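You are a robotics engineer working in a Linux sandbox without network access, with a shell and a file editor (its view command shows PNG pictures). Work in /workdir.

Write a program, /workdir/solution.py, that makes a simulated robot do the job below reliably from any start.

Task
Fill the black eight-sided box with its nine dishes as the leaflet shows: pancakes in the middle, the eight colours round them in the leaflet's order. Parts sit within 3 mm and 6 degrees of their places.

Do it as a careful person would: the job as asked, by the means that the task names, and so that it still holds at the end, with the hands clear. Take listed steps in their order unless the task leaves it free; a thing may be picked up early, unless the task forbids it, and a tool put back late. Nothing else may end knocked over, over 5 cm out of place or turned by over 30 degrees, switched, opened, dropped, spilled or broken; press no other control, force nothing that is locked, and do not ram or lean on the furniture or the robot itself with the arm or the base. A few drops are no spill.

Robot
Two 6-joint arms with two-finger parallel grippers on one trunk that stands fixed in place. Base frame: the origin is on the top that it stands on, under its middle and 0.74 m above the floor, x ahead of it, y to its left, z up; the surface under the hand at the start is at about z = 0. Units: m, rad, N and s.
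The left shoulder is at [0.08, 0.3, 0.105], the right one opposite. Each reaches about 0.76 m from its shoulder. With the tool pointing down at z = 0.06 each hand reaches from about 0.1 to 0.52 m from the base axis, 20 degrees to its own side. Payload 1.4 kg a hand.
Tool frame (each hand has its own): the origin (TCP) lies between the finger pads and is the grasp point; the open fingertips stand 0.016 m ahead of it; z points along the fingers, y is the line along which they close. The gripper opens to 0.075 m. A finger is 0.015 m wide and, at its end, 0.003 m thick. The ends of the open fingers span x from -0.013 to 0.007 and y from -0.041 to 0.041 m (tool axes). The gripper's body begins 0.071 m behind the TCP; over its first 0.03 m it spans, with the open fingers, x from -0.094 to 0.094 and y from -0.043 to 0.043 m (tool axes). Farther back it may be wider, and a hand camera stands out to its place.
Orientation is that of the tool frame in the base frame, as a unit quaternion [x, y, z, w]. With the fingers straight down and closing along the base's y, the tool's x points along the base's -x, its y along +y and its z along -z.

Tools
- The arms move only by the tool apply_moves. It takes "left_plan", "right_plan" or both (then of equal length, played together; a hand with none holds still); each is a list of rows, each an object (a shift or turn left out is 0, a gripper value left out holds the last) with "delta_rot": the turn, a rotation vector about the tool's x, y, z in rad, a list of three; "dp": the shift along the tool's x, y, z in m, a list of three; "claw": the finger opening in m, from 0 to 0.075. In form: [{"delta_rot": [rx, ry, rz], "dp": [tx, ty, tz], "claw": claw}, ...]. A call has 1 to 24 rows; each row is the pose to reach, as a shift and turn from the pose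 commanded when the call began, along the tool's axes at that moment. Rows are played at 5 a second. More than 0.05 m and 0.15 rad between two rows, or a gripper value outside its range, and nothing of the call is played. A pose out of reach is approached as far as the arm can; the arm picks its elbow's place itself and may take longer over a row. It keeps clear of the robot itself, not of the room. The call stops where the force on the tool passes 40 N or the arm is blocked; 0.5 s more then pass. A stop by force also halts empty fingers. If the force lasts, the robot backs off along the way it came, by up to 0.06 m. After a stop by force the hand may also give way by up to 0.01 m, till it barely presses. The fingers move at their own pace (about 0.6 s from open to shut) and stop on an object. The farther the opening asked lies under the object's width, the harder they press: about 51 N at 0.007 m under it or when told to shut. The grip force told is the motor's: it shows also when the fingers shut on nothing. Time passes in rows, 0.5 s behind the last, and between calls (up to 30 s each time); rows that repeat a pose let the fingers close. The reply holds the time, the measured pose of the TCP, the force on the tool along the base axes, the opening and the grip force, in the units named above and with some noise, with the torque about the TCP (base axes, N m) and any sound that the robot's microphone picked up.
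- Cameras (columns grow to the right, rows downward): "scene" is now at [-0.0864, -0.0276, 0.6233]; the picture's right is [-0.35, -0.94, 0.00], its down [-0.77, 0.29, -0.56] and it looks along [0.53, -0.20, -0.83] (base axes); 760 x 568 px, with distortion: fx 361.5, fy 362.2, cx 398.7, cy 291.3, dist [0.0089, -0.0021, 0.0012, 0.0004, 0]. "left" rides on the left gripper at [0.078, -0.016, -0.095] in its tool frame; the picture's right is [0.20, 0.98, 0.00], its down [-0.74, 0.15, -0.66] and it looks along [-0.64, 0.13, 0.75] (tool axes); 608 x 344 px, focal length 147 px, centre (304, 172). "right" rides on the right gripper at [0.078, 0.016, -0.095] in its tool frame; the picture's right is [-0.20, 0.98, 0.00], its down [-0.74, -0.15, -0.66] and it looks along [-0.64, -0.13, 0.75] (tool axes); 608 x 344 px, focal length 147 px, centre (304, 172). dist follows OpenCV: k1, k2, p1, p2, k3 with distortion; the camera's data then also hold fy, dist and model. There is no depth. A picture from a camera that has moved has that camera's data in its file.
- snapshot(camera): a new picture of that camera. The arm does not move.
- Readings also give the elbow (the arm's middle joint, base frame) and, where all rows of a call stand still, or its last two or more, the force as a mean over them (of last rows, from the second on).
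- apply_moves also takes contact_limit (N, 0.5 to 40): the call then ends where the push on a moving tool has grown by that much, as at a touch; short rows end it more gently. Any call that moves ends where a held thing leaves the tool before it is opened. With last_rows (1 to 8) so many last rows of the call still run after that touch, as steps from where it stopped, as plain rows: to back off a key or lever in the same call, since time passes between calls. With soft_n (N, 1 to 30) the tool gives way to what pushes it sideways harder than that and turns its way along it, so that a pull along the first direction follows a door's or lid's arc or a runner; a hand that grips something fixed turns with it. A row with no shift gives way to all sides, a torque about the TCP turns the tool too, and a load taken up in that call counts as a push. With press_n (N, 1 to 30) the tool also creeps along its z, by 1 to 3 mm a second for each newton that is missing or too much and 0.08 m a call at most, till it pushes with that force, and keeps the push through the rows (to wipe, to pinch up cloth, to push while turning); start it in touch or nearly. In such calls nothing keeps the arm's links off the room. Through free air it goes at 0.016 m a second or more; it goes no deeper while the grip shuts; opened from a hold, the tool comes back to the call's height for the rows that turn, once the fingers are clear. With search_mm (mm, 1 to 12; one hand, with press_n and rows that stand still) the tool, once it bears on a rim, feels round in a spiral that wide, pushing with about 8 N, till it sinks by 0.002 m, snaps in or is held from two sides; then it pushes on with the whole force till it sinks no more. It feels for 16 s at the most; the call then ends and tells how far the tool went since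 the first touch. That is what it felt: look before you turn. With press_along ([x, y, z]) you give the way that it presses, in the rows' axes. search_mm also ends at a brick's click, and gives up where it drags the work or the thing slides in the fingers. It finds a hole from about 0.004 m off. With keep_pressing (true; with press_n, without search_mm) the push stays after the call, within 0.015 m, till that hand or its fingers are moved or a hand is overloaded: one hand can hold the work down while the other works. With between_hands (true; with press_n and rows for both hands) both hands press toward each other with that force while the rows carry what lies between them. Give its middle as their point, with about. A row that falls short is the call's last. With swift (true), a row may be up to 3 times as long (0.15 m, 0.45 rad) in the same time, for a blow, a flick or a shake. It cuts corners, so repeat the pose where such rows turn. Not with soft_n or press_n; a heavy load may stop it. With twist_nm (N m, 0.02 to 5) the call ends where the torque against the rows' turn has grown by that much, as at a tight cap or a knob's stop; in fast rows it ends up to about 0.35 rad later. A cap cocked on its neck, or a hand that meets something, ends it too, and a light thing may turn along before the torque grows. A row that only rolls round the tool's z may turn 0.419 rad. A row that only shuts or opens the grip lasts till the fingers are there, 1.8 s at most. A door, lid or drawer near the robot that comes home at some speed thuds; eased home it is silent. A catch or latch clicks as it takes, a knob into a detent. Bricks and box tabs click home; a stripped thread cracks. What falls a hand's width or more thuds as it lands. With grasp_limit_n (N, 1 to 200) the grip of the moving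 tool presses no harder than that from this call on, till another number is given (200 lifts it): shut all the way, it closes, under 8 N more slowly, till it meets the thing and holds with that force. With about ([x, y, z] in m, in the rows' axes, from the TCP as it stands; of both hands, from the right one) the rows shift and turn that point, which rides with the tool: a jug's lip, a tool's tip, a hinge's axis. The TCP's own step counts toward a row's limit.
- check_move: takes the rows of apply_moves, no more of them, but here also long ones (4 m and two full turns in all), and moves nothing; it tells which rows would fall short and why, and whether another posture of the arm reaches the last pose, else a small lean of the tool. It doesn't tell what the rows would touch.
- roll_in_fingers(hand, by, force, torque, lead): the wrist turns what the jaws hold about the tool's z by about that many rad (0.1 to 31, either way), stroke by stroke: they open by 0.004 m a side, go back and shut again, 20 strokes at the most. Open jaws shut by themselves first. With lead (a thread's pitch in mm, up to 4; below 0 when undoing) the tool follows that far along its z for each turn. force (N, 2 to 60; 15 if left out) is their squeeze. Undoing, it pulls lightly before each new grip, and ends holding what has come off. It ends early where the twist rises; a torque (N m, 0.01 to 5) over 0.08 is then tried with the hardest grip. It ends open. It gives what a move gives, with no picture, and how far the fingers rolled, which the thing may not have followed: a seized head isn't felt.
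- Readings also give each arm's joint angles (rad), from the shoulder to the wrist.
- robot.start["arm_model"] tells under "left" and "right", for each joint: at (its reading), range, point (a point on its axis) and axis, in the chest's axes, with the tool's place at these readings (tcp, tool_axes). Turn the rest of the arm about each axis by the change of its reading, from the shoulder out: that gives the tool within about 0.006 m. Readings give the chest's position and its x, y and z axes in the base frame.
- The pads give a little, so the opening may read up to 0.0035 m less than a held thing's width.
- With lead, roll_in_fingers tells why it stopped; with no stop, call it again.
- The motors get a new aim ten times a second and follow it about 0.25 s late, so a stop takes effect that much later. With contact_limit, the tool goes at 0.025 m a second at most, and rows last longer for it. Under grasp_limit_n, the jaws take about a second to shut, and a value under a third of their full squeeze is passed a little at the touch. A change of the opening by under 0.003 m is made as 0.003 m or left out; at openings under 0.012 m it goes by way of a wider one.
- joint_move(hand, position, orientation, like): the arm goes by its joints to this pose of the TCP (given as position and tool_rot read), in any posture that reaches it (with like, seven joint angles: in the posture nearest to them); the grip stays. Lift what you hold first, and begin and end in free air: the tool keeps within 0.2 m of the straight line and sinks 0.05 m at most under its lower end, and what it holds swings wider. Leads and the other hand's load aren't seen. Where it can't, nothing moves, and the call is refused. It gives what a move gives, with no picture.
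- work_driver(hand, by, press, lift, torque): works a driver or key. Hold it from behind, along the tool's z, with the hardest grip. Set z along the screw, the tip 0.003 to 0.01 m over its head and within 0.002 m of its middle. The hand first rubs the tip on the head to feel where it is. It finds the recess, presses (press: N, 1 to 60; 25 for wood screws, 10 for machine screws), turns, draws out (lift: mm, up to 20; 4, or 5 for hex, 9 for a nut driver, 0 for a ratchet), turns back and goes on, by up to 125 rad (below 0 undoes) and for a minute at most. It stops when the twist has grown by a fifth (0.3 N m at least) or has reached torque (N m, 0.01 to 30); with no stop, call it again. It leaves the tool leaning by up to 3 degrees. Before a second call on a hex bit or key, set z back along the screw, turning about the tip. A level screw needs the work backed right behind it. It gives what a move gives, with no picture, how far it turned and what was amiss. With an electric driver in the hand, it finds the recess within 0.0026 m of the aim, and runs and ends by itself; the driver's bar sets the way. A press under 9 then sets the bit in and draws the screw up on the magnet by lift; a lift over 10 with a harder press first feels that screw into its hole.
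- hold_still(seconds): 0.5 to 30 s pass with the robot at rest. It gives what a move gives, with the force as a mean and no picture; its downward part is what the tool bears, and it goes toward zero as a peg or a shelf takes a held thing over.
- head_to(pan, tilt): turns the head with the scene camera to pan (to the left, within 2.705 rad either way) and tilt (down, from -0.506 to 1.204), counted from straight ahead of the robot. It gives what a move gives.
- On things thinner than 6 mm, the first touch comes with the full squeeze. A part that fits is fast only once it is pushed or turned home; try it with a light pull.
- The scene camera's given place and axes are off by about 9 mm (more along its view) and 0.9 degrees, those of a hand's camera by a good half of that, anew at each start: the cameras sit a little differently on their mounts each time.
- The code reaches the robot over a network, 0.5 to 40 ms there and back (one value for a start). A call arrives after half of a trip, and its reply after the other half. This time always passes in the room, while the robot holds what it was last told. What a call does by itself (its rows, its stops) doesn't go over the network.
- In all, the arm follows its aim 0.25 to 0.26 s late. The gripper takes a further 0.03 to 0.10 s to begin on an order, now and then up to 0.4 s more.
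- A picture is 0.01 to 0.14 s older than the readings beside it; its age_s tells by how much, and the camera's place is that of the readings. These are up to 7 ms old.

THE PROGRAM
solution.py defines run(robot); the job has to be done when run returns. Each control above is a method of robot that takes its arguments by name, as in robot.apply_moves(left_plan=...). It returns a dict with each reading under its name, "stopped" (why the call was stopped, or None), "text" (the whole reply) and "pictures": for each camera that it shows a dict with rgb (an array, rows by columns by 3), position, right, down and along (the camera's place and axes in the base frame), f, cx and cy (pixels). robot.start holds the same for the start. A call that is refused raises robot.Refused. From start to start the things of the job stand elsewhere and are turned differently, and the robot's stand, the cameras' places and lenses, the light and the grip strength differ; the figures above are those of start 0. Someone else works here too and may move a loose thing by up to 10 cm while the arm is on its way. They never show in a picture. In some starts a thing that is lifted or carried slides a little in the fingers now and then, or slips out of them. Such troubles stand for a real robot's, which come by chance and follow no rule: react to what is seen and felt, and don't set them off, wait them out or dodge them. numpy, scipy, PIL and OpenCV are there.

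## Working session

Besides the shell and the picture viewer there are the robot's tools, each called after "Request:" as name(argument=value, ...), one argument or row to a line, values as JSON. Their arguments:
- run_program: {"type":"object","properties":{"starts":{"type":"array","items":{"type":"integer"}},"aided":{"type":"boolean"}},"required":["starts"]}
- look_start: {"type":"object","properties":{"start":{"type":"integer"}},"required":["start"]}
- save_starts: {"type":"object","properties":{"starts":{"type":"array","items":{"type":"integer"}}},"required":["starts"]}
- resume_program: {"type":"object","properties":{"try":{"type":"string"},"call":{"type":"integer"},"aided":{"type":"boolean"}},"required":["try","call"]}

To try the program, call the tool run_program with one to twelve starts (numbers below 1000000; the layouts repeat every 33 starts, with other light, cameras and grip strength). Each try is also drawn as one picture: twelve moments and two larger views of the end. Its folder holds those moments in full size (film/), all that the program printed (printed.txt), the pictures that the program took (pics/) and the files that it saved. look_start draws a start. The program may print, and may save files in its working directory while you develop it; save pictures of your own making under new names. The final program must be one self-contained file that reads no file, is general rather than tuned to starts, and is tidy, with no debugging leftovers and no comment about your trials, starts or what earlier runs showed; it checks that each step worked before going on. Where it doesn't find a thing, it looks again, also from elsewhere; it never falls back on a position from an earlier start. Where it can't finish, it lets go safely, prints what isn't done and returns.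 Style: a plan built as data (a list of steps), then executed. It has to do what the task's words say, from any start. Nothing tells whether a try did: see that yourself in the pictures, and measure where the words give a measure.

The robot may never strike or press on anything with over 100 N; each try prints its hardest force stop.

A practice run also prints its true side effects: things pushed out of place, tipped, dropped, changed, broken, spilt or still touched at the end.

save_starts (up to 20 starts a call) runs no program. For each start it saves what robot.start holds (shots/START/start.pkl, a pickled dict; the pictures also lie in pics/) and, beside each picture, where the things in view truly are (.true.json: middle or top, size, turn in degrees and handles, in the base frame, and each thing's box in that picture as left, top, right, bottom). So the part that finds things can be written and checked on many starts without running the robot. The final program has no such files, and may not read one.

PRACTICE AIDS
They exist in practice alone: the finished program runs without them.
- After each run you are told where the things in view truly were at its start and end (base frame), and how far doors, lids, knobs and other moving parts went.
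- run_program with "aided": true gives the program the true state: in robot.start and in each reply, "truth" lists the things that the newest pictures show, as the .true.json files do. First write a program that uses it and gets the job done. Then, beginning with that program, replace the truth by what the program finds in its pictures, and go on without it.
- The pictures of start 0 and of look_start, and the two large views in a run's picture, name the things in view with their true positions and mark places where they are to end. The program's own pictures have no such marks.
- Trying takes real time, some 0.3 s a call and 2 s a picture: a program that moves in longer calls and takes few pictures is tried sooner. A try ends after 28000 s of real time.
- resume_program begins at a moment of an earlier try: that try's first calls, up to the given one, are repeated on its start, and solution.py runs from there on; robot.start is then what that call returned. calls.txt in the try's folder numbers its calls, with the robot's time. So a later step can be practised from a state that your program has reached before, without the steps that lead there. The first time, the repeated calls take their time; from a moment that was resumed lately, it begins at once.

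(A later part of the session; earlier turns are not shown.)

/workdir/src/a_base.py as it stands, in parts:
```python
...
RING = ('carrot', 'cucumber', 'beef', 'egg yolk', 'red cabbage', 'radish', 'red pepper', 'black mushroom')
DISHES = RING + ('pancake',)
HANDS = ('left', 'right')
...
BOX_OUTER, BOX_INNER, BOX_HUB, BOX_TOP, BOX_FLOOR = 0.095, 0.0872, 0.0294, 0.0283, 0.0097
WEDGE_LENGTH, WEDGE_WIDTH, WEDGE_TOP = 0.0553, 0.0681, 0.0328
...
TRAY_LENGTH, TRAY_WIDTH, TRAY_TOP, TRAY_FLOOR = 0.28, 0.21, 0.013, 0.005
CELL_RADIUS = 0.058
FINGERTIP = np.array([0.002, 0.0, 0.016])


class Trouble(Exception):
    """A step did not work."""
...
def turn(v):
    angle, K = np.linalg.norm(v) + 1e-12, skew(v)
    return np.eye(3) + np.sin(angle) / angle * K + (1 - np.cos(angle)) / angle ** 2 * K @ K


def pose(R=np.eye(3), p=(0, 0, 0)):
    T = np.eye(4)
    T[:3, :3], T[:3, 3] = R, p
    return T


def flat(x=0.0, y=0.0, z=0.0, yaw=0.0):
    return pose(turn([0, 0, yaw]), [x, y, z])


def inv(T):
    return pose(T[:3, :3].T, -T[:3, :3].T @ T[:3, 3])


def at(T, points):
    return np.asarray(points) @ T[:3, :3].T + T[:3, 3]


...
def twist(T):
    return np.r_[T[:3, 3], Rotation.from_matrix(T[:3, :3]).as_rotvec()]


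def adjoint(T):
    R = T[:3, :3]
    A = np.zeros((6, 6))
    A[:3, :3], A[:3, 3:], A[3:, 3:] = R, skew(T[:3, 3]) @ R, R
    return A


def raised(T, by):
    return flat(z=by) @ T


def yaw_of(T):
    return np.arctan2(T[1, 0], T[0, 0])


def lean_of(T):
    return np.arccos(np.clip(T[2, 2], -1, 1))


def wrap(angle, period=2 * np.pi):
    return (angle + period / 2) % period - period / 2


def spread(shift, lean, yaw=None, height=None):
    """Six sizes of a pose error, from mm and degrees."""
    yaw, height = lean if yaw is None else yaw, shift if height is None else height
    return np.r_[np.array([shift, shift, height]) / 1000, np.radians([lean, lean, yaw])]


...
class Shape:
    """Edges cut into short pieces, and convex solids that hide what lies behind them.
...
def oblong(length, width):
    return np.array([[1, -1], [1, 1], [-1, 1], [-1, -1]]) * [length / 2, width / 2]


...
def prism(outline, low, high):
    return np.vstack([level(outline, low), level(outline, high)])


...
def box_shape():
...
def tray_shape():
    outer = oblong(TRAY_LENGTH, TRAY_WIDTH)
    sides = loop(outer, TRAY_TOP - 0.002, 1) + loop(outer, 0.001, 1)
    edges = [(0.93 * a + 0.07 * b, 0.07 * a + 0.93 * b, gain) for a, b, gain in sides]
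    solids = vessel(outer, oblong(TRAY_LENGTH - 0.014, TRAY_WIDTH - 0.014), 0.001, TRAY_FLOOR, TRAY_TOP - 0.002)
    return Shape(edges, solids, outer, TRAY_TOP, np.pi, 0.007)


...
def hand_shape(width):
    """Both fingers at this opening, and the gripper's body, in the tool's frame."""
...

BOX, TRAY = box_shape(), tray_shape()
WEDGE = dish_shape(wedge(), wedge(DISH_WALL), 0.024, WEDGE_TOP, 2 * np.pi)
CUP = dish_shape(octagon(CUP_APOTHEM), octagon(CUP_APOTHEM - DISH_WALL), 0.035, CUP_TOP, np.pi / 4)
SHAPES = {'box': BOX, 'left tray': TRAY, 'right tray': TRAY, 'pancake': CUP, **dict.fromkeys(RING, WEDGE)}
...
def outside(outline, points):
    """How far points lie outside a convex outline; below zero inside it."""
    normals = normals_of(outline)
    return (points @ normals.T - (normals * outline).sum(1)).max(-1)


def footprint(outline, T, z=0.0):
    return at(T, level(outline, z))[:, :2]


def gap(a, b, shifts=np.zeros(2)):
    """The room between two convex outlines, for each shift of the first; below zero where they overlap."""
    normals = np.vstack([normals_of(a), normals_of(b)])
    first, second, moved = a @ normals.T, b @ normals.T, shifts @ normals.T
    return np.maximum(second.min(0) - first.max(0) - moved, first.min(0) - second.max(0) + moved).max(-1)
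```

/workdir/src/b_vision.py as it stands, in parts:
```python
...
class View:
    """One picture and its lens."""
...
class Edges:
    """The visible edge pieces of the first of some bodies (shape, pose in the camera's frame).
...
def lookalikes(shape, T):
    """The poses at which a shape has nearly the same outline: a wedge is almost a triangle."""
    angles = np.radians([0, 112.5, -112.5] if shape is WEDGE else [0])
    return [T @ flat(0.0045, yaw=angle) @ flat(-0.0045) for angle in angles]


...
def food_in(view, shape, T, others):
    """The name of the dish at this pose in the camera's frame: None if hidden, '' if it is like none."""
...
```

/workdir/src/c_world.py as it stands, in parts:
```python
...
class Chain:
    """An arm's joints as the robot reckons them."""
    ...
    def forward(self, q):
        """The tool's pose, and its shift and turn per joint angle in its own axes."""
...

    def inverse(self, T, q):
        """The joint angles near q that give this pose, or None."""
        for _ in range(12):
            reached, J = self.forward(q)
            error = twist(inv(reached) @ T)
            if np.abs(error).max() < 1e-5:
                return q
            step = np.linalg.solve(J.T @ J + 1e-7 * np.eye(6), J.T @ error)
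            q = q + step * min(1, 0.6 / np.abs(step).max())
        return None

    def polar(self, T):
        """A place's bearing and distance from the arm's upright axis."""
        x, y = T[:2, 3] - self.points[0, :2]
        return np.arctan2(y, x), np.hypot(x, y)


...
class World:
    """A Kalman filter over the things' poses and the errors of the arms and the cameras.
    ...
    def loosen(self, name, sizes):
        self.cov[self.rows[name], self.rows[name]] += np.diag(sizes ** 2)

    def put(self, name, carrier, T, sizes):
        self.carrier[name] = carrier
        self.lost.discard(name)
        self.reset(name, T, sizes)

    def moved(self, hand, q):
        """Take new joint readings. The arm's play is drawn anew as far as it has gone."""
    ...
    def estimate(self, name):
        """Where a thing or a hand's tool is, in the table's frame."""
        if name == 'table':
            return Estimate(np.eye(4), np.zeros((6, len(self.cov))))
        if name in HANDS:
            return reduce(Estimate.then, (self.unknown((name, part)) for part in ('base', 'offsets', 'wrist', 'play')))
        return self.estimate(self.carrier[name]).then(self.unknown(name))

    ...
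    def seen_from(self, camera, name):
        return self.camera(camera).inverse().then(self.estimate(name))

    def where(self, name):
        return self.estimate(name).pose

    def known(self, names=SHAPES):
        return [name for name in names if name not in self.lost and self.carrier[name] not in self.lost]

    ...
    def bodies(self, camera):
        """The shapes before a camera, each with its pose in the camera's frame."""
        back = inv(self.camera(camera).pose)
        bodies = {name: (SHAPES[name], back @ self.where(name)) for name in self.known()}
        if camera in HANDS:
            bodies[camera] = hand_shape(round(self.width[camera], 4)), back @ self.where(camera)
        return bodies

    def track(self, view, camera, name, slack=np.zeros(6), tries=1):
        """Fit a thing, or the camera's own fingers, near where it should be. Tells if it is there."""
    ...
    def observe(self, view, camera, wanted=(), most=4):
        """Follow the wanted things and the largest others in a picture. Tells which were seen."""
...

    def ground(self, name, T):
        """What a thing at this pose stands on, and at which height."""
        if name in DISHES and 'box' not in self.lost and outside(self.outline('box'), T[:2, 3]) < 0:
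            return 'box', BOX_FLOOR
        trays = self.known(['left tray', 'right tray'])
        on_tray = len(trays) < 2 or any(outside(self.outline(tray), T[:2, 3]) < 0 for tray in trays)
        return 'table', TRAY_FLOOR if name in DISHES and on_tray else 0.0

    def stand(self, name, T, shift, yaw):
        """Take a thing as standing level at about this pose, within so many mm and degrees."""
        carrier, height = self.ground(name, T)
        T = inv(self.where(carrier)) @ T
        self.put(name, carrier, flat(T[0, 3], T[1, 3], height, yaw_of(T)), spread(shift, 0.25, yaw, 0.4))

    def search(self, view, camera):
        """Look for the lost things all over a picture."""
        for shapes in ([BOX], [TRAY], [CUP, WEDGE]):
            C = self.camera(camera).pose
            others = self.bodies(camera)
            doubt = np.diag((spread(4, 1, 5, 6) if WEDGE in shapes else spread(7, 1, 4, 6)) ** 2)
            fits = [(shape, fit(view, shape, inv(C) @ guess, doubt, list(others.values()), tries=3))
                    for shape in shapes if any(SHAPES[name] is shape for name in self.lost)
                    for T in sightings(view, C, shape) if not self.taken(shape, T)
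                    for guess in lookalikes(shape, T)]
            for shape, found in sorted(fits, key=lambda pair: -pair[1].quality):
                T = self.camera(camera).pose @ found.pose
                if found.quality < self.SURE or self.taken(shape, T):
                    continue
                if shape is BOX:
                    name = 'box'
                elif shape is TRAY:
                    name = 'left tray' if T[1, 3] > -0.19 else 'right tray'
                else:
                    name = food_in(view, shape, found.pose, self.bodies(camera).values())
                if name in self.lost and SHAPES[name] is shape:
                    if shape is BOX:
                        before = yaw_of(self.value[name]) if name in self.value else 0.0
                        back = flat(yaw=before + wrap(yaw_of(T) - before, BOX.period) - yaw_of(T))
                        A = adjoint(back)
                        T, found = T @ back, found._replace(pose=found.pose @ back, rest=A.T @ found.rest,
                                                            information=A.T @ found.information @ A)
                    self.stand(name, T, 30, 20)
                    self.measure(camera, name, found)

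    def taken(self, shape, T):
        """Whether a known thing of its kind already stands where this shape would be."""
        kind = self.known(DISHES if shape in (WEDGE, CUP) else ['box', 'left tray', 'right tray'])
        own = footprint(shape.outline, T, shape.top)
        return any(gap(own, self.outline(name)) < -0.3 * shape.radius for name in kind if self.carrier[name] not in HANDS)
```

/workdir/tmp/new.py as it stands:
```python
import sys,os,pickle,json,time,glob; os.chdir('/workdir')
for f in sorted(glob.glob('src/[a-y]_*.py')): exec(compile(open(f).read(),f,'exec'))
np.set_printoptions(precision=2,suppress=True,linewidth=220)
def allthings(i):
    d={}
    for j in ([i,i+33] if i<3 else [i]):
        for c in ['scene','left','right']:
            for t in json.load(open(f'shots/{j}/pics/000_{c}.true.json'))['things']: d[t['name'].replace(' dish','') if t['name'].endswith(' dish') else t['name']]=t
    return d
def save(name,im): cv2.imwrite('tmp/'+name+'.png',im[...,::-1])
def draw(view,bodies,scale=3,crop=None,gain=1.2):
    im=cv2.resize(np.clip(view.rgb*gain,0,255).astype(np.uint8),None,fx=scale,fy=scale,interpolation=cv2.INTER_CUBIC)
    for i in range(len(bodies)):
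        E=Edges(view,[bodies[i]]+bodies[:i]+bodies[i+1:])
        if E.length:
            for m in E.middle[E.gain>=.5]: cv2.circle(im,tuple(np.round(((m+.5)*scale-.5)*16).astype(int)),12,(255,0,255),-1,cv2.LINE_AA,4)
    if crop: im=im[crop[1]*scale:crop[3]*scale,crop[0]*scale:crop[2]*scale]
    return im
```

```bash
cd /workdir; python3 - <<'EOF'
s=open('src/a_base.py').read()
s=s.replace('''BOX, TRAY = box_shape(), tray_shape()
''','''def arm_shape(joints):
    """Blocks round an arm's links, from the places of its joints."""
    cube = prism(oblong(0.085, 0.085), -0.0425, 0.0425)
    return Shape([(joints[0], joints[0] + 0.001, 0)], [np.vstack([a + cube, b + cube]) for a, b in zip(joints, joints[1:])])


BOX, TRAY = box_shape(), tray_shape()
''')
open('src/a_base.py','w').write(s)
s=open('src/c_world.py').read()
s=s.replace('''    def inverse(self, T, q):''','''    def skeleton(self, q):
        """The places of the joints from the base to the wrist, and of the tool."""
        T, places = np.eye(4), []
        for point, axis, angle in zip(self.points, self.axes, q - self.zero):
            places.append(at(T, point))
            T = T @ pose(turn(axis * angle), point - turn(axis * angle) @ point)
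        return places[:4] + [at(T, self.tool[:3, 3])]

    def inverse(self, T, q):''')
s=s.replace('''            bodies[camera] = hand_shape(round(self.width[camera], 4)), back @ self.where(camera)
''','''            bodies[camera] = hand_shape(round(self.width[camera], 4)), back @ self.where(camera)
        else:
            bodies.update({hand: (arm_shape(self.chain[hand].skeleton(self.joints[hand])), back) for hand in HANDS})
''')
s=s.replace('''                if found.quality < self.SURE or self.taken(shape, T):
                    continue
''','''                if found.quality < self.SURE or self.taken(shape, T):
                    continue
                if shape in (WEDGE, CUP) and found.length < 0.75 * Edges(view, [(shape, found.pose)]).length:
                    continue
''')
s=s.replace('''    def ground(self''','''    def confirms(self, view, camera, name):
        """Whether a close picture shows this very dish, turned as it is taken to be."""
        others = self.bodies(camera)
        shape, guess = others.pop(name)
        doubt = np.diag(spread(2, 1, 4, 1) ** 2)
        fits = [fit(view, shape, T, doubt, list(others.values()), tries=2) for T in lookalikes(shape, guess)]
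        food = food_in(view, shape, guess, others.values())
        if food in DISHES and food != name:
            self.lost.add(food)
        return food in (name, None) and np.argmax([found.quality for found in fits]) == 0

    def ground(self''')
open('src/c_world.py','w').write(s)
EOF
cat > src/d_arm.py <<'EOF'
# ---------------------------------------------------------------- arms

DOWN = np.diag([-1.0, 1.0, -1.0, 1.0])


class Arm:
    """Brings a tool to true poses.

    The joints stick and trail their aims. So each aim leads by the lag that the joint has shown,
    and last errors are trimmed with as few joints as will do.
    """
    LAG = np.array([3.5, 9, 8, 4, 6, 5]) / 1000
    SCATTER = np.array([2, 3, 3, 2, 2.5, 2.5]) / 1000
    SUBSETS = [list(s) for n in range(1, 7) for s in itertools.combinations(range(6), n)]

    def __init__(self, robot, world, hand):
        self.robot, self.world, self.hand, self.chain = robot, world, hand, world.chain[hand]
        self.lag = {1: self.LAG.copy(), -1: -self.LAG}
        self.aim, self.claw = None, OPEN

    @property
    def joints(self):
        return self.world.joints[self.hand]

    def tool(self):
        return self.world.where(self.hand)

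    def read(self, reply):
        q = np.array(reply[self.hand + '_joint angles'])[Chain.JOINTS]
        T, J = self.chain.forward(q)
        miss = at(inv(T), reply[self.hand + '_position'])
        self.world.moved(self.hand, q + J[:3].T @ np.linalg.solve(J[:3] @ J[:3].T + 0.003 * np.eye(3), miss))
        self.world.width[self.hand] = reply[self.hand + '_width']

    def solve(self, T, margin=0.08):
        """The joint readings at which the tool truly has this pose, or None."""
        base, offsets, wrist, play = (self.world.value[self.hand, part] for part in ('base', 'offsets', 'wrist', 'play'))
        T = inv(base) @ T @ inv(wrist @ play)
        bearing, distance = self.chain.polar(T)
        roll, sign = wrap(bearing - yaw_of(T @ DOWN)), self.chain.axes[0, 2]
        if not 0.1 < distance < 0.53 or abs(roll) > 2.3:
            return None
        q = self.chain.inverse(T, np.array([sign * bearing, 0.5, 1.4, 1.2, np.pi / 2, sign * roll]))
        if q is None:
            return None
        q = q - offsets
        room = np.minimum(q - self.chain.limits[:, 0], self.chain.limits[:, 1] - q).min()
        return q if room > margin and q[2] + offsets[2] > 0.27 + margin else None

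    def play(self, aims):
        """Send joint aims as rows. After a stop the commanded pose is unknown and is set afresh."""
        for first in range(0, len(aims), 24):
            part = np.clip(aims[first:first + 24], self.chain.limits[:, 0] + 0.005, self.chain.limits[:, 1] - 0.005)
            back = inv(self.chain.forward(self.aim)[0])
            rows = [twist(back @ self.chain.forward(aim)[0]) for aim in part]
            rows = [{'dp': row[:3].tolist(), 'delta_rot': row[3:].tolist(), 'claw': self.claw} for row in rows]
            reply = self.robot.apply_moves(**{self.hand + '_plan': rows})
            self.read(reply)
            self.aim = part[-1]
            if reply['stopped'] or np.abs(self.aim - self.joints).max() > 0.08:
                self.aim = None
                raise Trouble(f"the {self.hand} arm stopped: {reply['stopped'] or 'it fell short'}")

    def ready(self):
        if self.aim is None:
            T = raised(self.chain.forward(self.joints)[0], 0.002)
            like = np.insert(self.joints, 2, 0.0).tolist()
            turned = Rotation.from_matrix(T[:3, :3]).as_quat().tolist()
            self.read(self.robot.joint_move(hand=self.hand, position=T[:3, 3].tolist(), orientation=turned, like=like))
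            self.aim = self.chain.inverse(T, self.joints)

    def lead(self, q, way):
        return q + np.where(way > 0, self.lag[1], self.lag[-1])

    def move(self, aims, way):
        """Play aims, and learn the lag of the joints that went the given way."""
        before = self.joints
        self.play(aims)
        for sign, lag in self.lag.items():
            went = (sign * way > 0) & (sign * (self.joints - before) > 0.003)
            lag[went] += 0.15 * np.clip(self.aim - self.joints - lag, -0.006, 0.006)[went]

    def go(self, T, pace=0.03):
        """Go to a pose in a straight line that bends round the arm's base, at so many m a row."""
        self.ready()
        start, end = self.joints, self.solve(T, 0.02)
        if end is None:
            raise Trouble(f'the {self.hand} arm does not reach')
        A, B = self.chain.forward(start)[0], self.chain.forward(end)[0]
        nearest = min(self.chain.polar(A)[1], self.chain.polar(B)[1], 0.22)
        size = np.linalg.norm(B[:3, 3] - A[:3, 3]) / pace, np.abs(end - start).sum() / (4.5 * pace)
        shares = np.linspace(0, 1, int(1.25 * max(size)) + 2)[1:]
        aims, aim, last, way = [], self.aim, start, np.zeros(6)
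        for share in shares - 0.25 * np.sin(2 * np.pi * shares) / (2 * np.pi):
            q = start + share * (end - start)
            C = pose(self.chain.forward(q)[0][:3, :3], A[:3, 3] + share * (B[:3, 3] - A[:3, 3]))
            bearing, distance = self.chain.polar(C)
            C[:2, 3] += max(0, nearest - distance) * np.array([np.cos(bearing), np.sin(bearing)])
            straight = self.chain.inverse(C, q)
            q = q if straight is None else straight
            way = np.where(np.abs(q - last) > 0.002, q - last, way)
            last = np.where(np.abs(q - last) > 0.002, q, last)
            aim = np.where(way != 0, self.lead(q, way), aim)
            aims.append(aim)
        self.move(aims, way)

    def miss(self, T, point):
        """The tool's error against a pose, and its rates, as shifts of a dish about this point."""
        tool = self.world.estimate(self.hand)
        weights = np.array([1, 1, 0.6, 0.025, 0.025, 0.04])
        rates = adjoint(inv(point)) @ tool.rates[:, self.world.rows[self.hand, 'offsets']]
        return weights * twist(inv(tool.pose @ point) @ T @ point), weights[:, None] * rates

    def trim(self, T, point, tolerance, tries=6):
        """Nudge joints till the readings put the tool at this pose. Tells if it had to move."""
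        self.ready()
        for attempt in range(tries):
            error, J = self.miss(T, point)
            if np.linalg.norm(error) < tolerance:
                return attempt > 0
            scatter = (J * J).sum(0) * self.SCATTER ** 2
            best, step = np.inf, None
            for subset in self.SUBSETS:
                change = np.linalg.lstsq(J[:, subset], error, rcond=None)[0]
                change = np.sign(change) * np.maximum(np.abs(change), 0.003)
                cost = np.sum((error - J[:, subset] @ change) ** 2) + scatter[subset].sum()
                if cost < best:
                    best, step = cost, np.zeros(6)
                    step[subset] = change
            step *= min(1, 0.04 / np.abs(step).max())
            aim = self.lead(self.joints + step, step)
            stuck = (np.sign(step) * (aim - self.aim) < 0.002) & (np.abs(self.aim - self.joints) < 0.025)
            aim = np.where(stuck, self.aim + 0.002 * np.sign(step), aim)
            self.move([np.where(step != 0, aim, self.aim)], step)
        return True

    def grip(self, claw, rows=4):
        """Set the fingers' opening, and tell what it has become."""
        self.ready()
        self.claw = claw
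        self.play([self.aim] * rows)
        return self.world.width[self.hand]


EOF
python3 - <<'EOF'
s=open('/workdir/src/a_base.py').read()
s=s.replace('''FINGERTIP = np.array([0.002, 0.0, 0.016])
''','''FINGERTIP = np.array([0.002, 0.0, 0.016])
OPEN, GRIP_DEPTH, CARRY_HEIGHT = 0.075, 0.0095, 0.061
''')
open('/workdir/src/a_base.py','w').write(s)
EOF
cat > src/e_job.py <<'EOF'
# ---------------------------------------------------------------- the job

# The leaflet's steps. Those of one step may go in any order.
PLAN = [
    ('survey', ()),
    ('fill', ('red pepper', 'red cabbage', 'beef', 'carrot')),
    ('fill', ('black mushroom', 'radish', 'egg yolk', 'cucumber')),
    ('inspect', RING),
    ('fill', ('pancake',)),
    ('inspect', DISHES),
]

# Places to look from, and to wait at: bearing and distance from the arm's base, and the hand's roll.
OUTLOOKS = [(-35, 0.27, 0), (-10, 0.3, 80), (20, 0.26, 0), (55, 0.28, 0), (35, 0.33, -80), (-50, 0.3, -60)]
REST = {'left': (10, 0.3, 0), 'right': (-25, 0.28, 0)}

# One move of a dish: by which hand, the tool's pose in the dish's frame, and to which spot (None: its cell).
Hop = namedtuple('Hop', 'hand grasp spot')


@lru_cache(maxsize=None)
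def grasps(shape):
    """Tool poses in a dish's frame that close across two parallel walls, the upright ones first."""
    yaws = np.arange(0, 2 * np.pi, min(shape.period, np.pi)) + np.pi / 2
    return [flat(z=shape.top - GRIP_DEPTH, yaw=yaw) @ DOWN @ pose(turn([0, -tilt, 0])) @ flat(*-FINGERTIP)
            for tilt in np.radians([0, 8, 15]) for yaw in yaws]


def finger_prints(tool, claw, top):
    """The outlines of both fingers as far as they reach below this height."""
    rise = np.clip(top - at(tool, FINGERTIP)[2], 0, 0.03)
    back, thick = -0.0035 - rise, 0.003 + 0.18 * rise
    corners = np.array([[0.0075, 0], [0.0075, thick], [back, thick], [back, 0]]) + [0, claw / 2]
    return [footprint(corners * [1, side], tool, FINGERTIP[2] - rise / 2) for side in (1, -1)]


def carried(T):
    return raised(T, CARRY_HEIGHT - min(T[2, 3], CARRY_HEIGHT - 0.02))


class Job:
    def __init__(self, robot):
        self.robot, self.world = robot, World(robot.start)
        self.arms = {hand: Arm(robot, self.world, hand) for hand in HANDS}
        self.calibrated, self.view = set(), None

    # ---- looking

    def look(self, camera, *wanted):
        self.view = View(self.robot.snapshot(camera=camera)['pictures'][camera])
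        return self.world.observe(self.view, camera, wanted)

    def outlook(self, hand, bearing, distance, roll, height=0.125):
        """A pose high over the table, leaning as little as the arm allows."""
        arm = self.arms[hand]
        frame = flat(*arm.chain.points[0, :2], 0, np.radians(bearing)) @ flat(distance, 0, height)
        poses = (frame @ pose(turn([0, -lean, 0])) @ flat(yaw=np.radians(roll)) @ DOWN for lean in (0, 0.15, 0.3, 0.45))
        return next(T for T in poses if arm.solve(T) is not None)

    def rise(self, hand):
        """Lift the fingers, and what they hold, straight up over the dishes."""
        arm = self.arms[hand]
        low = [self.world.where(name)[2, 3] for name in self.held(hand)] + [at(arm.tool(), FINGERTIP)[2] - 0.02]
        if min(low) < CARRY_HEIGHT - 0.008:
            poses = (raised(arm.tool(), share * (CARRY_HEIGHT - min(low))) for share in (1, 0.85, 0.7, 0.5))
            arm.go(next((T for T in poses if arm.solve(T, 0.02) is not None), arm.tool()), 0.012)

    def held(self, hand):
        return [name for name in self.world.known(DISHES) if self.world.carrier[name] == hand]

    def travel(self, hand, T):
        """Go over the dishes to a pose, with the other hand out of the way."""
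        other = HANDS[hand == 'left']
        if np.linalg.norm(self.arms[other].tool()[:2, 3] - T[:2, 3]) < 0.3:
            self.rest(other)
        self.rise(hand)
        self.arms[hand].go(T)

    def rest(self, hand):
        self.rise(hand)
        self.arms[hand].go(self.outlook(hand, *REST[hand]))

    def calibrate(self, hand, over):
        """Learn the errors of an arm and its camera from views of the fingers and of known things."""
        arm = self.arms[hand]
        bearing, distance = arm.chain.polar(self.world.where(over))
        for aside, out, roll, claw in ((0, 0.03, 0, OPEN), (10, -0.03, 70, 0.055), (-10, 0.03, -70, 0.03), (0, 0, 0, OPEN)):
            arm.claw = claw
            self.travel(hand, self.outlook(hand, np.degrees(bearing) + aside, np.clip(distance + out, 0.22, 0.36), roll))
            view = View(self.robot.snapshot(camera=hand)['pictures'][hand])
            fingers = self.world.track(view, hand, hand, tries=8)
            if self.world.observe(view, hand, ('box', over), most=6) and fingers:
                self.calibrated.add(hand)
        if hand not in self.calibrated:
            raise Trouble(f'the {hand} camera shows nothing known')

    def find(self, *names):
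        """Search for lost things from where the hands are, from above, and then from place to place."""
        def missing_after(camera):
            if self.world.lost & set(names):
                self.look(camera)
                self.world.search(self.view, camera)
            return self.world.lost & set(names)

        if 'right' in self.calibrated and self.world.lost & set(names):
            self.rise('right')
            missing_after('right')
        for place in OUTLOOKS:
            if missing_after('scene'):
                self.travel('right', self.outlook('right', *place))
                if 'right' in self.calibrated:
                    missing_after('right')
        return not self.world.lost & set(names)

    def require(self, *names):
        if not self.find(*names):
            raise Trouble('cannot find: ' + ', '.join(sorted(self.world.lost & set(names))))

    # ---- choosing moves

    def cell(self, name, radius=CELL_RADIUS):
        """A dish's place, in the table's frame."""
        floor = self.world.where('box') @ flat(z=BOX_FLOOR)
        return floor if name == 'pancake' else floor @ flat(yaw=-RING.index(name) * np.pi / 4) @ flat(radius)

    def error(self, name):
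        """How far a dish is from its place: level shift, height, and turn."""
        off = inv(self.cell(name)) @ self.world.where(name)
        return np.hypot(*off[:2, 3]), abs(off[2, 3]), max(abs(wrap(yaw_of(off), SHAPES[name].period)), lean_of(off))

    def seated(self, name, slack=1.0):
        if name not in self.world.known() or self.world.carrier[name] != 'box':
            return False
        return np.all(self.error(name) < slack * np.array([0.0018, 0.002, np.radians(3.5)]))

    def obstacles(self, name):
        """The outlines and heights of the standing things other than this dish."""
        names = [n for n in self.world.known(DISHES) if n != name and self.world.carrier[n] not in HANDS]
        return [(self.world.outline(n), self.world.where(n)[2, 3] + SHAPES[n].top) for n in names]

    def opening(self, name, tool, obstacles):
        """The widest opening at which the fingers stand clear of other dishes, or None."""
        near = [(o, top) for o, top in obstacles
                if top > at(tool, FINGERTIP)[2] - 0.002 and np.linalg.norm(o.mean(0) - tool[:2, 3]) < 0.11]
        for claw, room in ((OPEN, 0.004), (0.069, 0.003), (0.064, 0.001)):
            if all(gap(finger, o) > room for o, top in near for finger in finger_prints(tool, claw, top)):
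                return claw
        return None

    def feasible(self, hand, name, T, grasp, obstacles):
        arm = self.arms[hand]
        return (arm.solve(carried(T) @ grasp) is not None and arm.solve(T @ grasp) is not None
                and self.opening(name, T @ grasp, obstacles) is not None)

    def cell_for(self, name, grasp, obstacles):
        """The turn about the upright with which the right hand can seat a dish held so, or None."""
        turns = [flat(yaw=yaw) for yaw in np.arange(0, 2 * np.pi - 0.01, SHAPES[name].period)]
        turns = [T for T in turns if self.feasible('right', name, self.cell(name) @ T, grasp, obstacles)]
        return min(turns, key=lambda T: abs(self.arms['right'].solve(self.cell(name) @ T @ grasp)[5]), default=None)

    def spots(self, name, obstacles):
        """Free poses for a dish on the trays: roomy ones near it and well in reach come first."""
        shape, here, found = SHAPES[name], self.world.where(name), []
        for tray in self.world.known(['left tray', 'right tray']):
            grid = footprint(np.mgrid[-0.12:0.121:0.008, -0.08:0.081:0.008].reshape(2, -1).T, self.world.where(tray))
            stretch = np.linalg.norm(grid - self.arms['right'].chain.points[0, :2], axis=1)
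            effort = np.linalg.norm(grid - here[:2, 3], axis=1) + 3 * np.maximum(np.abs(stretch - 0.27) - 0.1, 0)
            for yaw in np.arange(0, shape.period, np.pi / 12):
                own = footprint(shape.outline, flat(yaw=yaw))
                room = -outside(self.world.outline(tray), grid[:, None] + own).max(1) - 0.008
                for outline, _ in obstacles:
                    room = np.minimum(room, gap(own, outline, grid))
                cost = effort - 20 * np.minimum(room, 0.014)
                found += [(cost[i], *grid[i], yaw) for i in np.nonzero((room > 0.005) & (stretch < 0.46))[0]]
        return (flat(x, y, TRAY_FLOOR, yaw) for _, x, y, yaw in sorted(found))

    def direct(self, name):
        """A hop that takes a dish straight to its cell, or None."""
        obstacles, here = self.obstacles(name), self.world.where(name)
        for grasp in sorted(grasps(SHAPES[name]), key=lambda g: self.strain('right', here @ g)):
            if self.feasible('right', name, here, grasp, obstacles) and self.cell_for(name, grasp, obstacles) is not None:
                return Hop('right', grasp, None)
        return None

    def strain(self, hand, tool):
        """Orders grasps by their lean, and then by the wrist's roll."""
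        roll = wrap(self.arms[hand].chain.polar(tool)[0] - yaw_of(tool @ DOWN))
        return 30 * lean_of(tool @ DOWN) + abs(roll)

    def relay(self, name):
        """A hop to a spot from which the right hand can take a dish on to its cell, or None."""
        obstacles, here = self.obstacles(name), self.world.where(name)
        onward = [g for g in grasps(SHAPES[name]) if self.cell_for(name, g, obstacles) is not None]
        for hand in reversed(HANDS):
            takes = [g for g in grasps(SHAPES[name]) if self.feasible(hand, name, here, g, obstacles)]
            takes.sort(key=lambda g: self.strain(hand, here @ g))
            for spot in self.spots(name, obstacles) if takes and onward else ():
                if any(self.feasible('right', name, spot, g, obstacles) and self.strain('right', spot @ g) < 1.8 for g in onward):
                    grasp = next((g for g in takes if self.feasible(hand, name, spot, g, obstacles)), None)
                    if grasp is not None:
                        return Hop(hand, grasp, spot)
        return None

    # ---- handling a dish

    def steer(self, hand, goal, point, tolerance, wanted, pace=0.006):
        """Bring the tool to a pose that is reckoned anew from each picture. Tells the last error."""
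        arm = self.arms[hand]
        arm.go(goal(), pace)
        for attempt in range(5):
            if attempt and not arm.trim(goal(), point(), 0.8 * tolerance):
                break
            unseen = set(wanted) - self.look(hand, *wanted)
            if unseen:
                self.world.lost |= unseen
                raise Trouble('lost sight of: ' + ', '.join(sorted(unseen)))
            error = arm.miss(goal(), point())[0]
            if np.linalg.norm(error) < tolerance or np.linalg.norm(error) > 0.005:
                break
        return np.linalg.norm(error)

    def pick(self, name, hop):
        hand, arm, world = hop.hand, self.arms[hop.hand], self.world
        arm.claw = self.opening(name, world.where(name) @ hop.grasp, self.obstacles(name))
        self.travel(hand, carried(world.where(name)) @ hop.grasp)
        if name not in self.look(hand, name) or not world.confirms(self.view, hand, name):
            world.lost.add(name)
            raise Trouble(f'the {name} is not where it was')
        claw = self.opening(name, world.where(name) @ hop.grasp, self.obstacles(name))
        if claw is None:
            raise Trouble(f'no room for the fingers at the {name}')
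        arm.claw = claw
        room = (claw - WEDGE_LENGTH) / 2
        for height, tolerance in ((GRIP_DEPTH + 0.007, 0.35 * room), (0.0, 0.0012)):
            error = self.steer(hand, lambda: raised(world.where(name), height) @ hop.grasp, lambda: inv(hop.grasp),
                               tolerance, [name], 0.012)
            if error > max(0.7 * room, 0.003):
                raise Trouble(f'the fingers did not get round the {name}')
        width = arm.grip(0.04, 5)
        if abs(width - 0.054) > 0.004:
            arm.grip(claw)
            raise Trouble(f'the grip on the {name} reads {width * 1000:.0f} mm')
        T = inv(arm.tool()) @ world.where(name)
        world.put(name, hand, pose(inv(hop.grasp)[:3, :3], [T[0, 3], 0, T[2, 3]]), spread(1.5, 2))
        self.rise(hand)

    def lower(self, name, hand, target, stages):
        """Carry the held dish over a pose and let it down there, by stages of height and tolerance."""
        world = self.world
        wanted = [name, 'box'] if world.ground(name, target())[0] == 'box' else [name]
        self.travel(hand, carried(target()) @ inv(world.value[name]))
        unseen = set(wanted) - self.look(hand, *wanted)
        if unseen:
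            world.lost |= unseen
            raise Trouble('lost sight of: ' + ', '.join(sorted(unseen)))
        for height, tolerance in stages:
            world.loosen(name, spread(0.2, 0.4))
            error = self.steer(hand, lambda: raised(target(), height) @ inv(world.value[name]),
                               lambda: world.value[name], tolerance, wanted)
            if error > max(2 * tolerance, 0.0025):
                raise Trouble(f'the {name} does not go down')

    def release(self, name, hand):
        arm, world = self.arms[hand], self.world
        T = world.where(name)
        arm.grip(0.065)
        world.stand(name, T, 1, 1.5)
        self.rise(hand)
        if world.carrier[name] == 'box':
            world.loosen('box', spread(0.5, 0, 0.4, 0))
        if name not in self.look(hand, name):
            world.lost.add(name)

    def seat(self, name, grasp):
        turned = self.cell_for(name, grasp, self.obstacles(name))
        if turned is None:
            raise Trouble(f'the cell of the {name} is out of reach')
        rim = BOX_TOP - BOX_FLOOR
        stages = [(WEDGE_TOP + 0.002, 0.001), (rim + 0.001, 0.001), (0.008, 0.0015), (0.0005, 0.001)]
        self.lower(name, 'right', lambda: self.cell(name, CELL_RADIUS - 0.0004) @ turned, stages)

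    def advance(self, names):
        """Move one of these dishes to its cell, or else to where it can be taken there."""
        self.require('box', *names)
        hops = ((name, choose(name)) for choose in (self.direct, self.relay) for name in names)
        name, hop = next((pair for pair in hops if pair[1]), (None, None))
        if hop is None:
            raise Trouble('no way to the box for: ' + ', '.join(names))
        if hop.hand not in self.calibrated:
            self.calibrate(hop.hand, name)
            return
        self.pick(name, hop)
        if hop.spot is None:
            self.seat(name, hop.grasp)
        else:
            self.lower(name, hop.hand, lambda: hop.spot, [(0.012, 0.002), (0.0003, 0.0015)])
        self.release(name, hop.hand)

    # ---- the plan's steps

    def survey(self, _):
        self.require('box')
        self.calibrate('right', 'box')
        self.find(*SHAPES)

    def fill(self, names):
        for _ in range(6 * len(names)):
            waiting = [name for name in names if not self.seated(name)]
            if not waiting:
                return
            self.advance(waiting)
        raise Trouble('too many tries')

    def inspect(self, names):
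        self.travel('right', self.outlook('right', *np.multiply(self.arms['right'].chain.polar(self.world.where('box')), [57.3, 1]), 0))
        self.look('right', 'box', *names)


def run(robot):
    job = Job(robot)
    for step, names in PLAN:
        getattr(job, step)(names)
    job.rest('right')
EOF
cat > src/z_debug.py <<'EOF'


# ---------------------------------------------------------------- development only
import pickle, time, traceback
np.set_printoptions(precision=2, suppress=True, linewidth=200)
LOG, TRUTH, COUNT = [], {}, dict(calls=0, pics=0, t=0.0)
TRUE_NAMES = {'eight-sided lacquer box': 'box', 'tray of five dishes': 'left tray', 'tray of four dishes': 'right tray'}


def note(*words):
    LOG.append(('note', '[%d %.0fs] ' % (COUNT['calls'], COUNT['t']) + ' '.join(map(str, words))))


class Spy:
    def __init__(self, robot):
        self.robot, self.start, self.Refused = robot, robot.start, robot.Refused

    def __getattr__(self, name):
        def call(**kw):
            COUNT['calls'] += 1
            reply = getattr(self.robot, name)(**kw)
            COUNT['t'] = reply.get('t', COUNT['t'])
            COUNT['pics'] += name == 'snapshot'
            TRUTH.clear()
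            for t in reply.get('truth') or []:
                TRUTH[TRUE_NAMES.get(t['name'], t['name'].replace(' dish', ''))] = t
            if reply.get('stopped'):
                note('STOPPED', reply['stopped'], '|', reply.get('text', '')[:300])
            LOG.append(('call', COUNT['calls'], name, kw, {k: v for k, v in reply.items() if k not in ('pictures', 'text')}))
            return reply
        return call


def wrap_method(cls, name, after=None, before=None):
    inner = getattr(cls, name)
    def outer(self, *a, **kw):
        memo = before(self, *a, **kw) if before else None
        out = inner(self, *a, **kw)
        if after:
            after(self, memo, out, *a, **kw)
        return out
    setattr(cls, name, outer)


def state(w):
    return dict(value=dict(w.value), carrier=dict(w.carrier), lost=set(w.lost), joints=dict(w.joints), width=dict(w.width), cov=w.cov.astype(np.float32))


FITS = []
plain_fit = fit
def fit(*a, **kw):
    FITS[:] = [plain_fit(*a, **kw)]
    return FITS[0]


def before_measure(w, camera, name, found):
    noise = np.linalg.inv(found.information) + np.diag(w.FLOOR ** 2)
    guess, J = w.seen_from(camera, name)
    miss = twist(inv(guess) @ found.pose) + found.rest
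    chi = miss @ np.linalg.solve(J @ w.cov @ J.T + noise, miss)
    LOG.append(('measure', COUNT['calls'], camera, name, found.quality, chi, miss, np.sqrt(np.diag(noise)), found.length))


def after_observe(w, memo, out, view, camera, wanted=(), most=4):
    LOG.append(('seen', COUNT['calls'], camera, {n: w.where(n) for n in w.known() + list(HANDS)}, dict(TRUTH), out, dict(w.carrier)))


wrap_method(World, 'measure', before=before_measure)
wrap_method(World, 'track', after=lambda w, m, out, view, camera, name, *a, **kw: out or note('  no fit', camera, name, '%.2f' % FITS[0].quality, '%.0f' % FITS[0].length))
wrap_method(World, 'observe', after_observe, lambda w, view, camera, wanted=(), most=4: LOG.append(('state', COUNT['calls'], camera, wanted, state(w))))
wrap_method(World, 'search', after=lambda w, m, out, view, camera: note('search', camera, 'still lost', sorted(w.lost)))
wrap_method(Arm, 'move', before=lambda a, aims, way: (a.joints, a.aim), after=lambda a, m, out, aims, way: LOG.append(('move', COUNT['calls'], a.hand, m[0], m[1], np.array(aims), way, a.joints)))
wrap_method(Job, 'steer', before=lambda *a, **kw: COUNT['calls'], after=lambda j, m, out, hand, goal, point, tol, *a, **kw: note('  steer %.1f/%.1f' % (out * 1e3, tol * 1e3), j.arms[hand].miss(goal(), point())[0] * 1e3, 'calls', COUNT['calls'] - m))
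wrap_method(Job, 'pick', before=lambda j, name, hop: note('PICK', name, hop.hand, 'lean %.0f' % np.degrees(lean_of(hop.grasp @ DOWN)), 'at', j.world.where(name)[:3, 3] * 1e3, 'to', 'cell' if hop.spot is None else hop.spot[:2, 3] * 1e3))
wrap_method(Arm, 'grip', after=lambda a, m, out, *x: note('  grip', a.claw, out))
wrap_method(Job, 'release', after=lambda j, m, out, name, hand: note('RELEASED', name, j.world.carrier[name], np.array(j.error(name)) * [1e3, 1e3, 57.3], j.seated(name)))
wrap_method(Job, 'calibrate', after=lambda j, m, out, hand, over: note('CAL', hand, 'offsets', j.world.value[hand, 'offsets'] * 1e3, 'base', twist(j.world.value[hand, 'base']) * 1e3, 'mount', twist(inv(j.world.mount[hand]) @ j.world.value[hand, 'mount']) * 1e3))
plain_init = Trouble.__init__
def noisy_init(self, *a):
    note('TROUBLE', *a)
    plain_init(self, *a)
Trouble.__init__ = noisy_init
plain_run = run


def run(robot):
    t0, c0 = time.time(), time.process_time()
    LOG.append(('start', robot.start))
    try:
        plain_run(Spy(robot))
    except Exception:
        note(traceback.format_exc())
        print(traceback.format_exc()[-600:])
    print(COUNT, 'real %.0f cpu %.0f' % (time.time() - t0, time.process_time() - c0), 'troubles', sum('TROUBLE' in e[1] for e in LOG if e[0] == 'note'))
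    open('notes.txt', 'w').write('\n'.join(e[1] for e in LOG if e[0] == 'note') + '\n')
    pickle.dump(LOG, open('log.pkl', 'wb'))
EOF
cat > build.sh <<'EOF'
#!/bin/sh
cd /workdir
if [ "$1" = final ]; then cat src/[a-y]_*.py > solution.py; else cat src/[a-z]_*.py > solution.py; fi
python3 -m py_compile solution.py && wc -l solution.py
EOF
chmod +x build.sh; ./build.sh
cat > tmp/t19.py <<'EOF'
exec(open('/workdir/tmp/new.py').read())
class R: pass
r=R();r.start=pickle.load(open('shots/4/start.pkl','rb'));j=Job(r)
for h in HANDS:
    for p in OUTLOOKS+[REST[h],(20,.22,70),(20,.36,-70),(20,.22,0)]:
        T=j.outlook(h,*p);print(h,p,T[:3,3],np.degrees(lean_of(T@DOWN)).round(),j.arms[h].solve(T))
EOF
python3 tmp/t19.py
```

```text
1347 solution.py
left (-35, 0.27, 0) [0.28 0.15 0.12] 0.0 [ 0.61  0.16  1.65  1.33  1.57 -0.  ]
left (-10, 0.3, 80) [0.36 0.25 0.12] 0.0 [0.03 0.15 1.67 1.33 1.57 1.26]
left (20, 0.26, 0) [0.3  0.39 0.12] 0.0 [-0.35  0.12  1.7   1.32  1.57 -0.  ]
left (55, 0.28, 0) [0.22 0.53 0.12] 0.0 [-0.96  0.2   1.61  1.34  1.57 -0.  ]
left (35, 0.33, -80) [0.33 0.49 0.12] 0.0 [-0.48  0.26  1.53  1.35  1.57 -1.27]
left (-50, 0.3, -60) [0.25 0.07 0.12] 0.0 [ 0.99  0.2   1.61  1.34  1.57 -0.93]
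left (10, 0.3, 0) [0.36 0.35 0.12] 0.0 [-0.17  0.28  1.51  1.35  1.57 -0.  ]
left (20, 0.22, 70) [0.27 0.38 0.12] 0.0 [-0.52 -0.13  1.95  1.32  1.57  1.05]
left (20, 0.36, -70) [0.4  0.42 0.12] 0.0 [-0.24  0.41  1.33  1.4   1.57 -1.11]
left (20, 0.22, 0) [0.27 0.38 0.12] 0.0 [-0.35 -0.03  1.86  1.32  1.57 -0.  ]
right (-35, 0.27, 0) [ 0.28 -0.45  0.12] 0.0 [-0.61  0.16  1.65  1.33  1.57  0.  ]
right (-10, 0.3, 80) [ 0.36 -0.35  0.12] 0.0 [-0.03  0.15  1.67  1.33  1.57 -1.26]
right (20, 0.26, 0) [ 0.3  -0.21  0.12] 0.0 [0.35 0.12 1.7  1.32 1.57 0.  ]
right (55, 0.28, 0) [ 0.22 -0.07  0.12] 0.0 [0.96 0.2  1.61 1.34 1.57 0.  ]
right (35, 0.33, -80) [ 0.33 -0.11  0.12] 0.0 [0.48 0.26 1.53 1.35 1.57 1.27]
right (-50, 0.3, -60) [ 0.25 -0.53  0.12] 0.0 [-0.99  0.2   1.61  1.34  1.57  0.93]
right (-25, 0.28, 0) [ 0.31 -0.42  0.12] 0.0 [-0.44  0.2   1.61  1.34  1.57  0.  ]
right (20, 0.22, 70) [ 0.27 -0.22  0.12] 0.0 [ 0.52 -0.13  1.94  1.32  1.57 -1.05]
right (20, 0.36, -70) [ 0.4  -0.18  0.12] 0.0 [0.24 0.41 1.33 1.4  1.57 1.11]
right (20, 0.22, 0) [ 0.27 -0.22  0.12] 0.0 [ 0.35 -0.03  1.86  1.32  1.57  0.  ]
```

Request:
run_program(
  starts=[0],
  aided=true,
)

```text
start 0: the program ran to its end; ended at 193 s after 131 calls; force stops 0; side effects: none; picture: runs/006_start0/film.png
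truly, at the start (base frame, m): eight-sided lacquer box middle [0.296, -0.201, 0.015], turned -9.0 degrees; carrot dish middle [0.333, -0.412, 0.022], turned 175.0 degrees; cucumber dish middle [0.173, -0.014, 0.022], turned 82.0 degrees; beef dish middle [0.193, -0.528, 0.022], turned 95.0 degrees; egg yolk dish middle [0.255, 0.085, 0.022], turned 7.0 degrees; red cabbage dish middle [0.205, -0.426, 0.022], turned -76.0 degrees; radish dish middle [0.258, -0.011, 0.022], turned -93.0 degrees; red pepper dish middle [0.328, -0.523, 0.022], turned -1.0 degrees; black mushroom dish middle [0.17, 0.082, 0.022], turned 177.0 degrees; pancake dish middle [0.344, 0.04, 0.029], turned -76.0 degrees; tray of four dishes middle [0.27, -0.478, 0.007], turned -86.0 degrees; patchwork cloth middle [0.275, -0.789, 0.025], its own corners [[0.284, -0.803, 0.005], [0.268, -0.901, 0.008], [0.266, -0.769, 0.062], [0.23, -0.703, 0.006]], 15% lying open; tray of five dishes middle [0.256, 0.037, 0.007], turned -88.0 degrees; flat bamboo basket middle [0.255, -0.795, 0.018], turned -90.0 degrees; platter leaflet middle [0.538, -0.199, 0.133], turned -90.0 degrees
truly, at the end (base frame, m): eight-sided lacquer box middle [0.296, -0.201, 0.015], turned -9.0 degrees; carrot dish middle [0.333, -0.412, 0.022], turned 175.0 degrees; cucumber dish middle [0.173, -0.014, 0.022], turned 82.0 degrees; beef dish middle [0.287, -0.258, 0.026], turned 170.0 degrees; egg yolk dish middle [0.255, 0.085, 0.022], turned 7.0 degrees; red cabbage dish middle [0.238, -0.192, 0.026], turned 81.0 degrees; radish dish middle [0.258, -0.011, 0.022], turned -93.0 degrees; red pepper dish middle [0.305, -0.143, 0.026], turned -8.0 degrees; black mushroom dish middle [0.17, 0.082, 0.022], turned 177.0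 degrees; pancake dish middle [0.344, 0.04, 0.029], turned -76.0 degrees; tray of four dishes middle [0.27, -0.478, 0.007], turned -86.0 degrees; platter leaflet middle [0.538, -0.199, 0.133], turned -90.0 degrees; tray of five dishes middle [0.256, 0.037, 0.007], turned -88.0 degrees; patchwork cloth middle [0.275, -0.789, 0.025], its own corners [[0.284, -0.803, 0.005], [0.268, -0.901, 0.008], [0.266, -0.769, 0.062], [0.23, -0.703, 0.006]], 15% lying open; flat bamboo basket middle [0.255, -0.795, 0.018], turned -90.0 degrees
:
  File "solution.py", line 1341, in run
    plain_run(Spy(robot))
    ~~~~~~~~~^^^^^^^^^^^^
  File "solution.py", line 1250, in run
    getattr(job, step)(names)
    ~~~~~~~~~~~~~~~~~~^^^^^^^
  File "solution.py", line 1239, in fill
    self.advance(waiting)
    ~~~~~~~~~~~~^^^^^^^^^
  File "solution.py", line 1220, in advance
    self.pick(name, hop)
    ~~~~~~~~~^^^^^^^^^^^
  File "solution.py", line 1289, in outer
    out = inner(self, *a, **kw)
  File "solution.py", line 1156, in pick
    raise Trouble(f'the {name} is not where it was')
<run_path>.Trouble: the carrot is not where it was

{'calls': 131, 'pics': 45, 't': 193.1} real 168 cpu 48 troubles 1
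```

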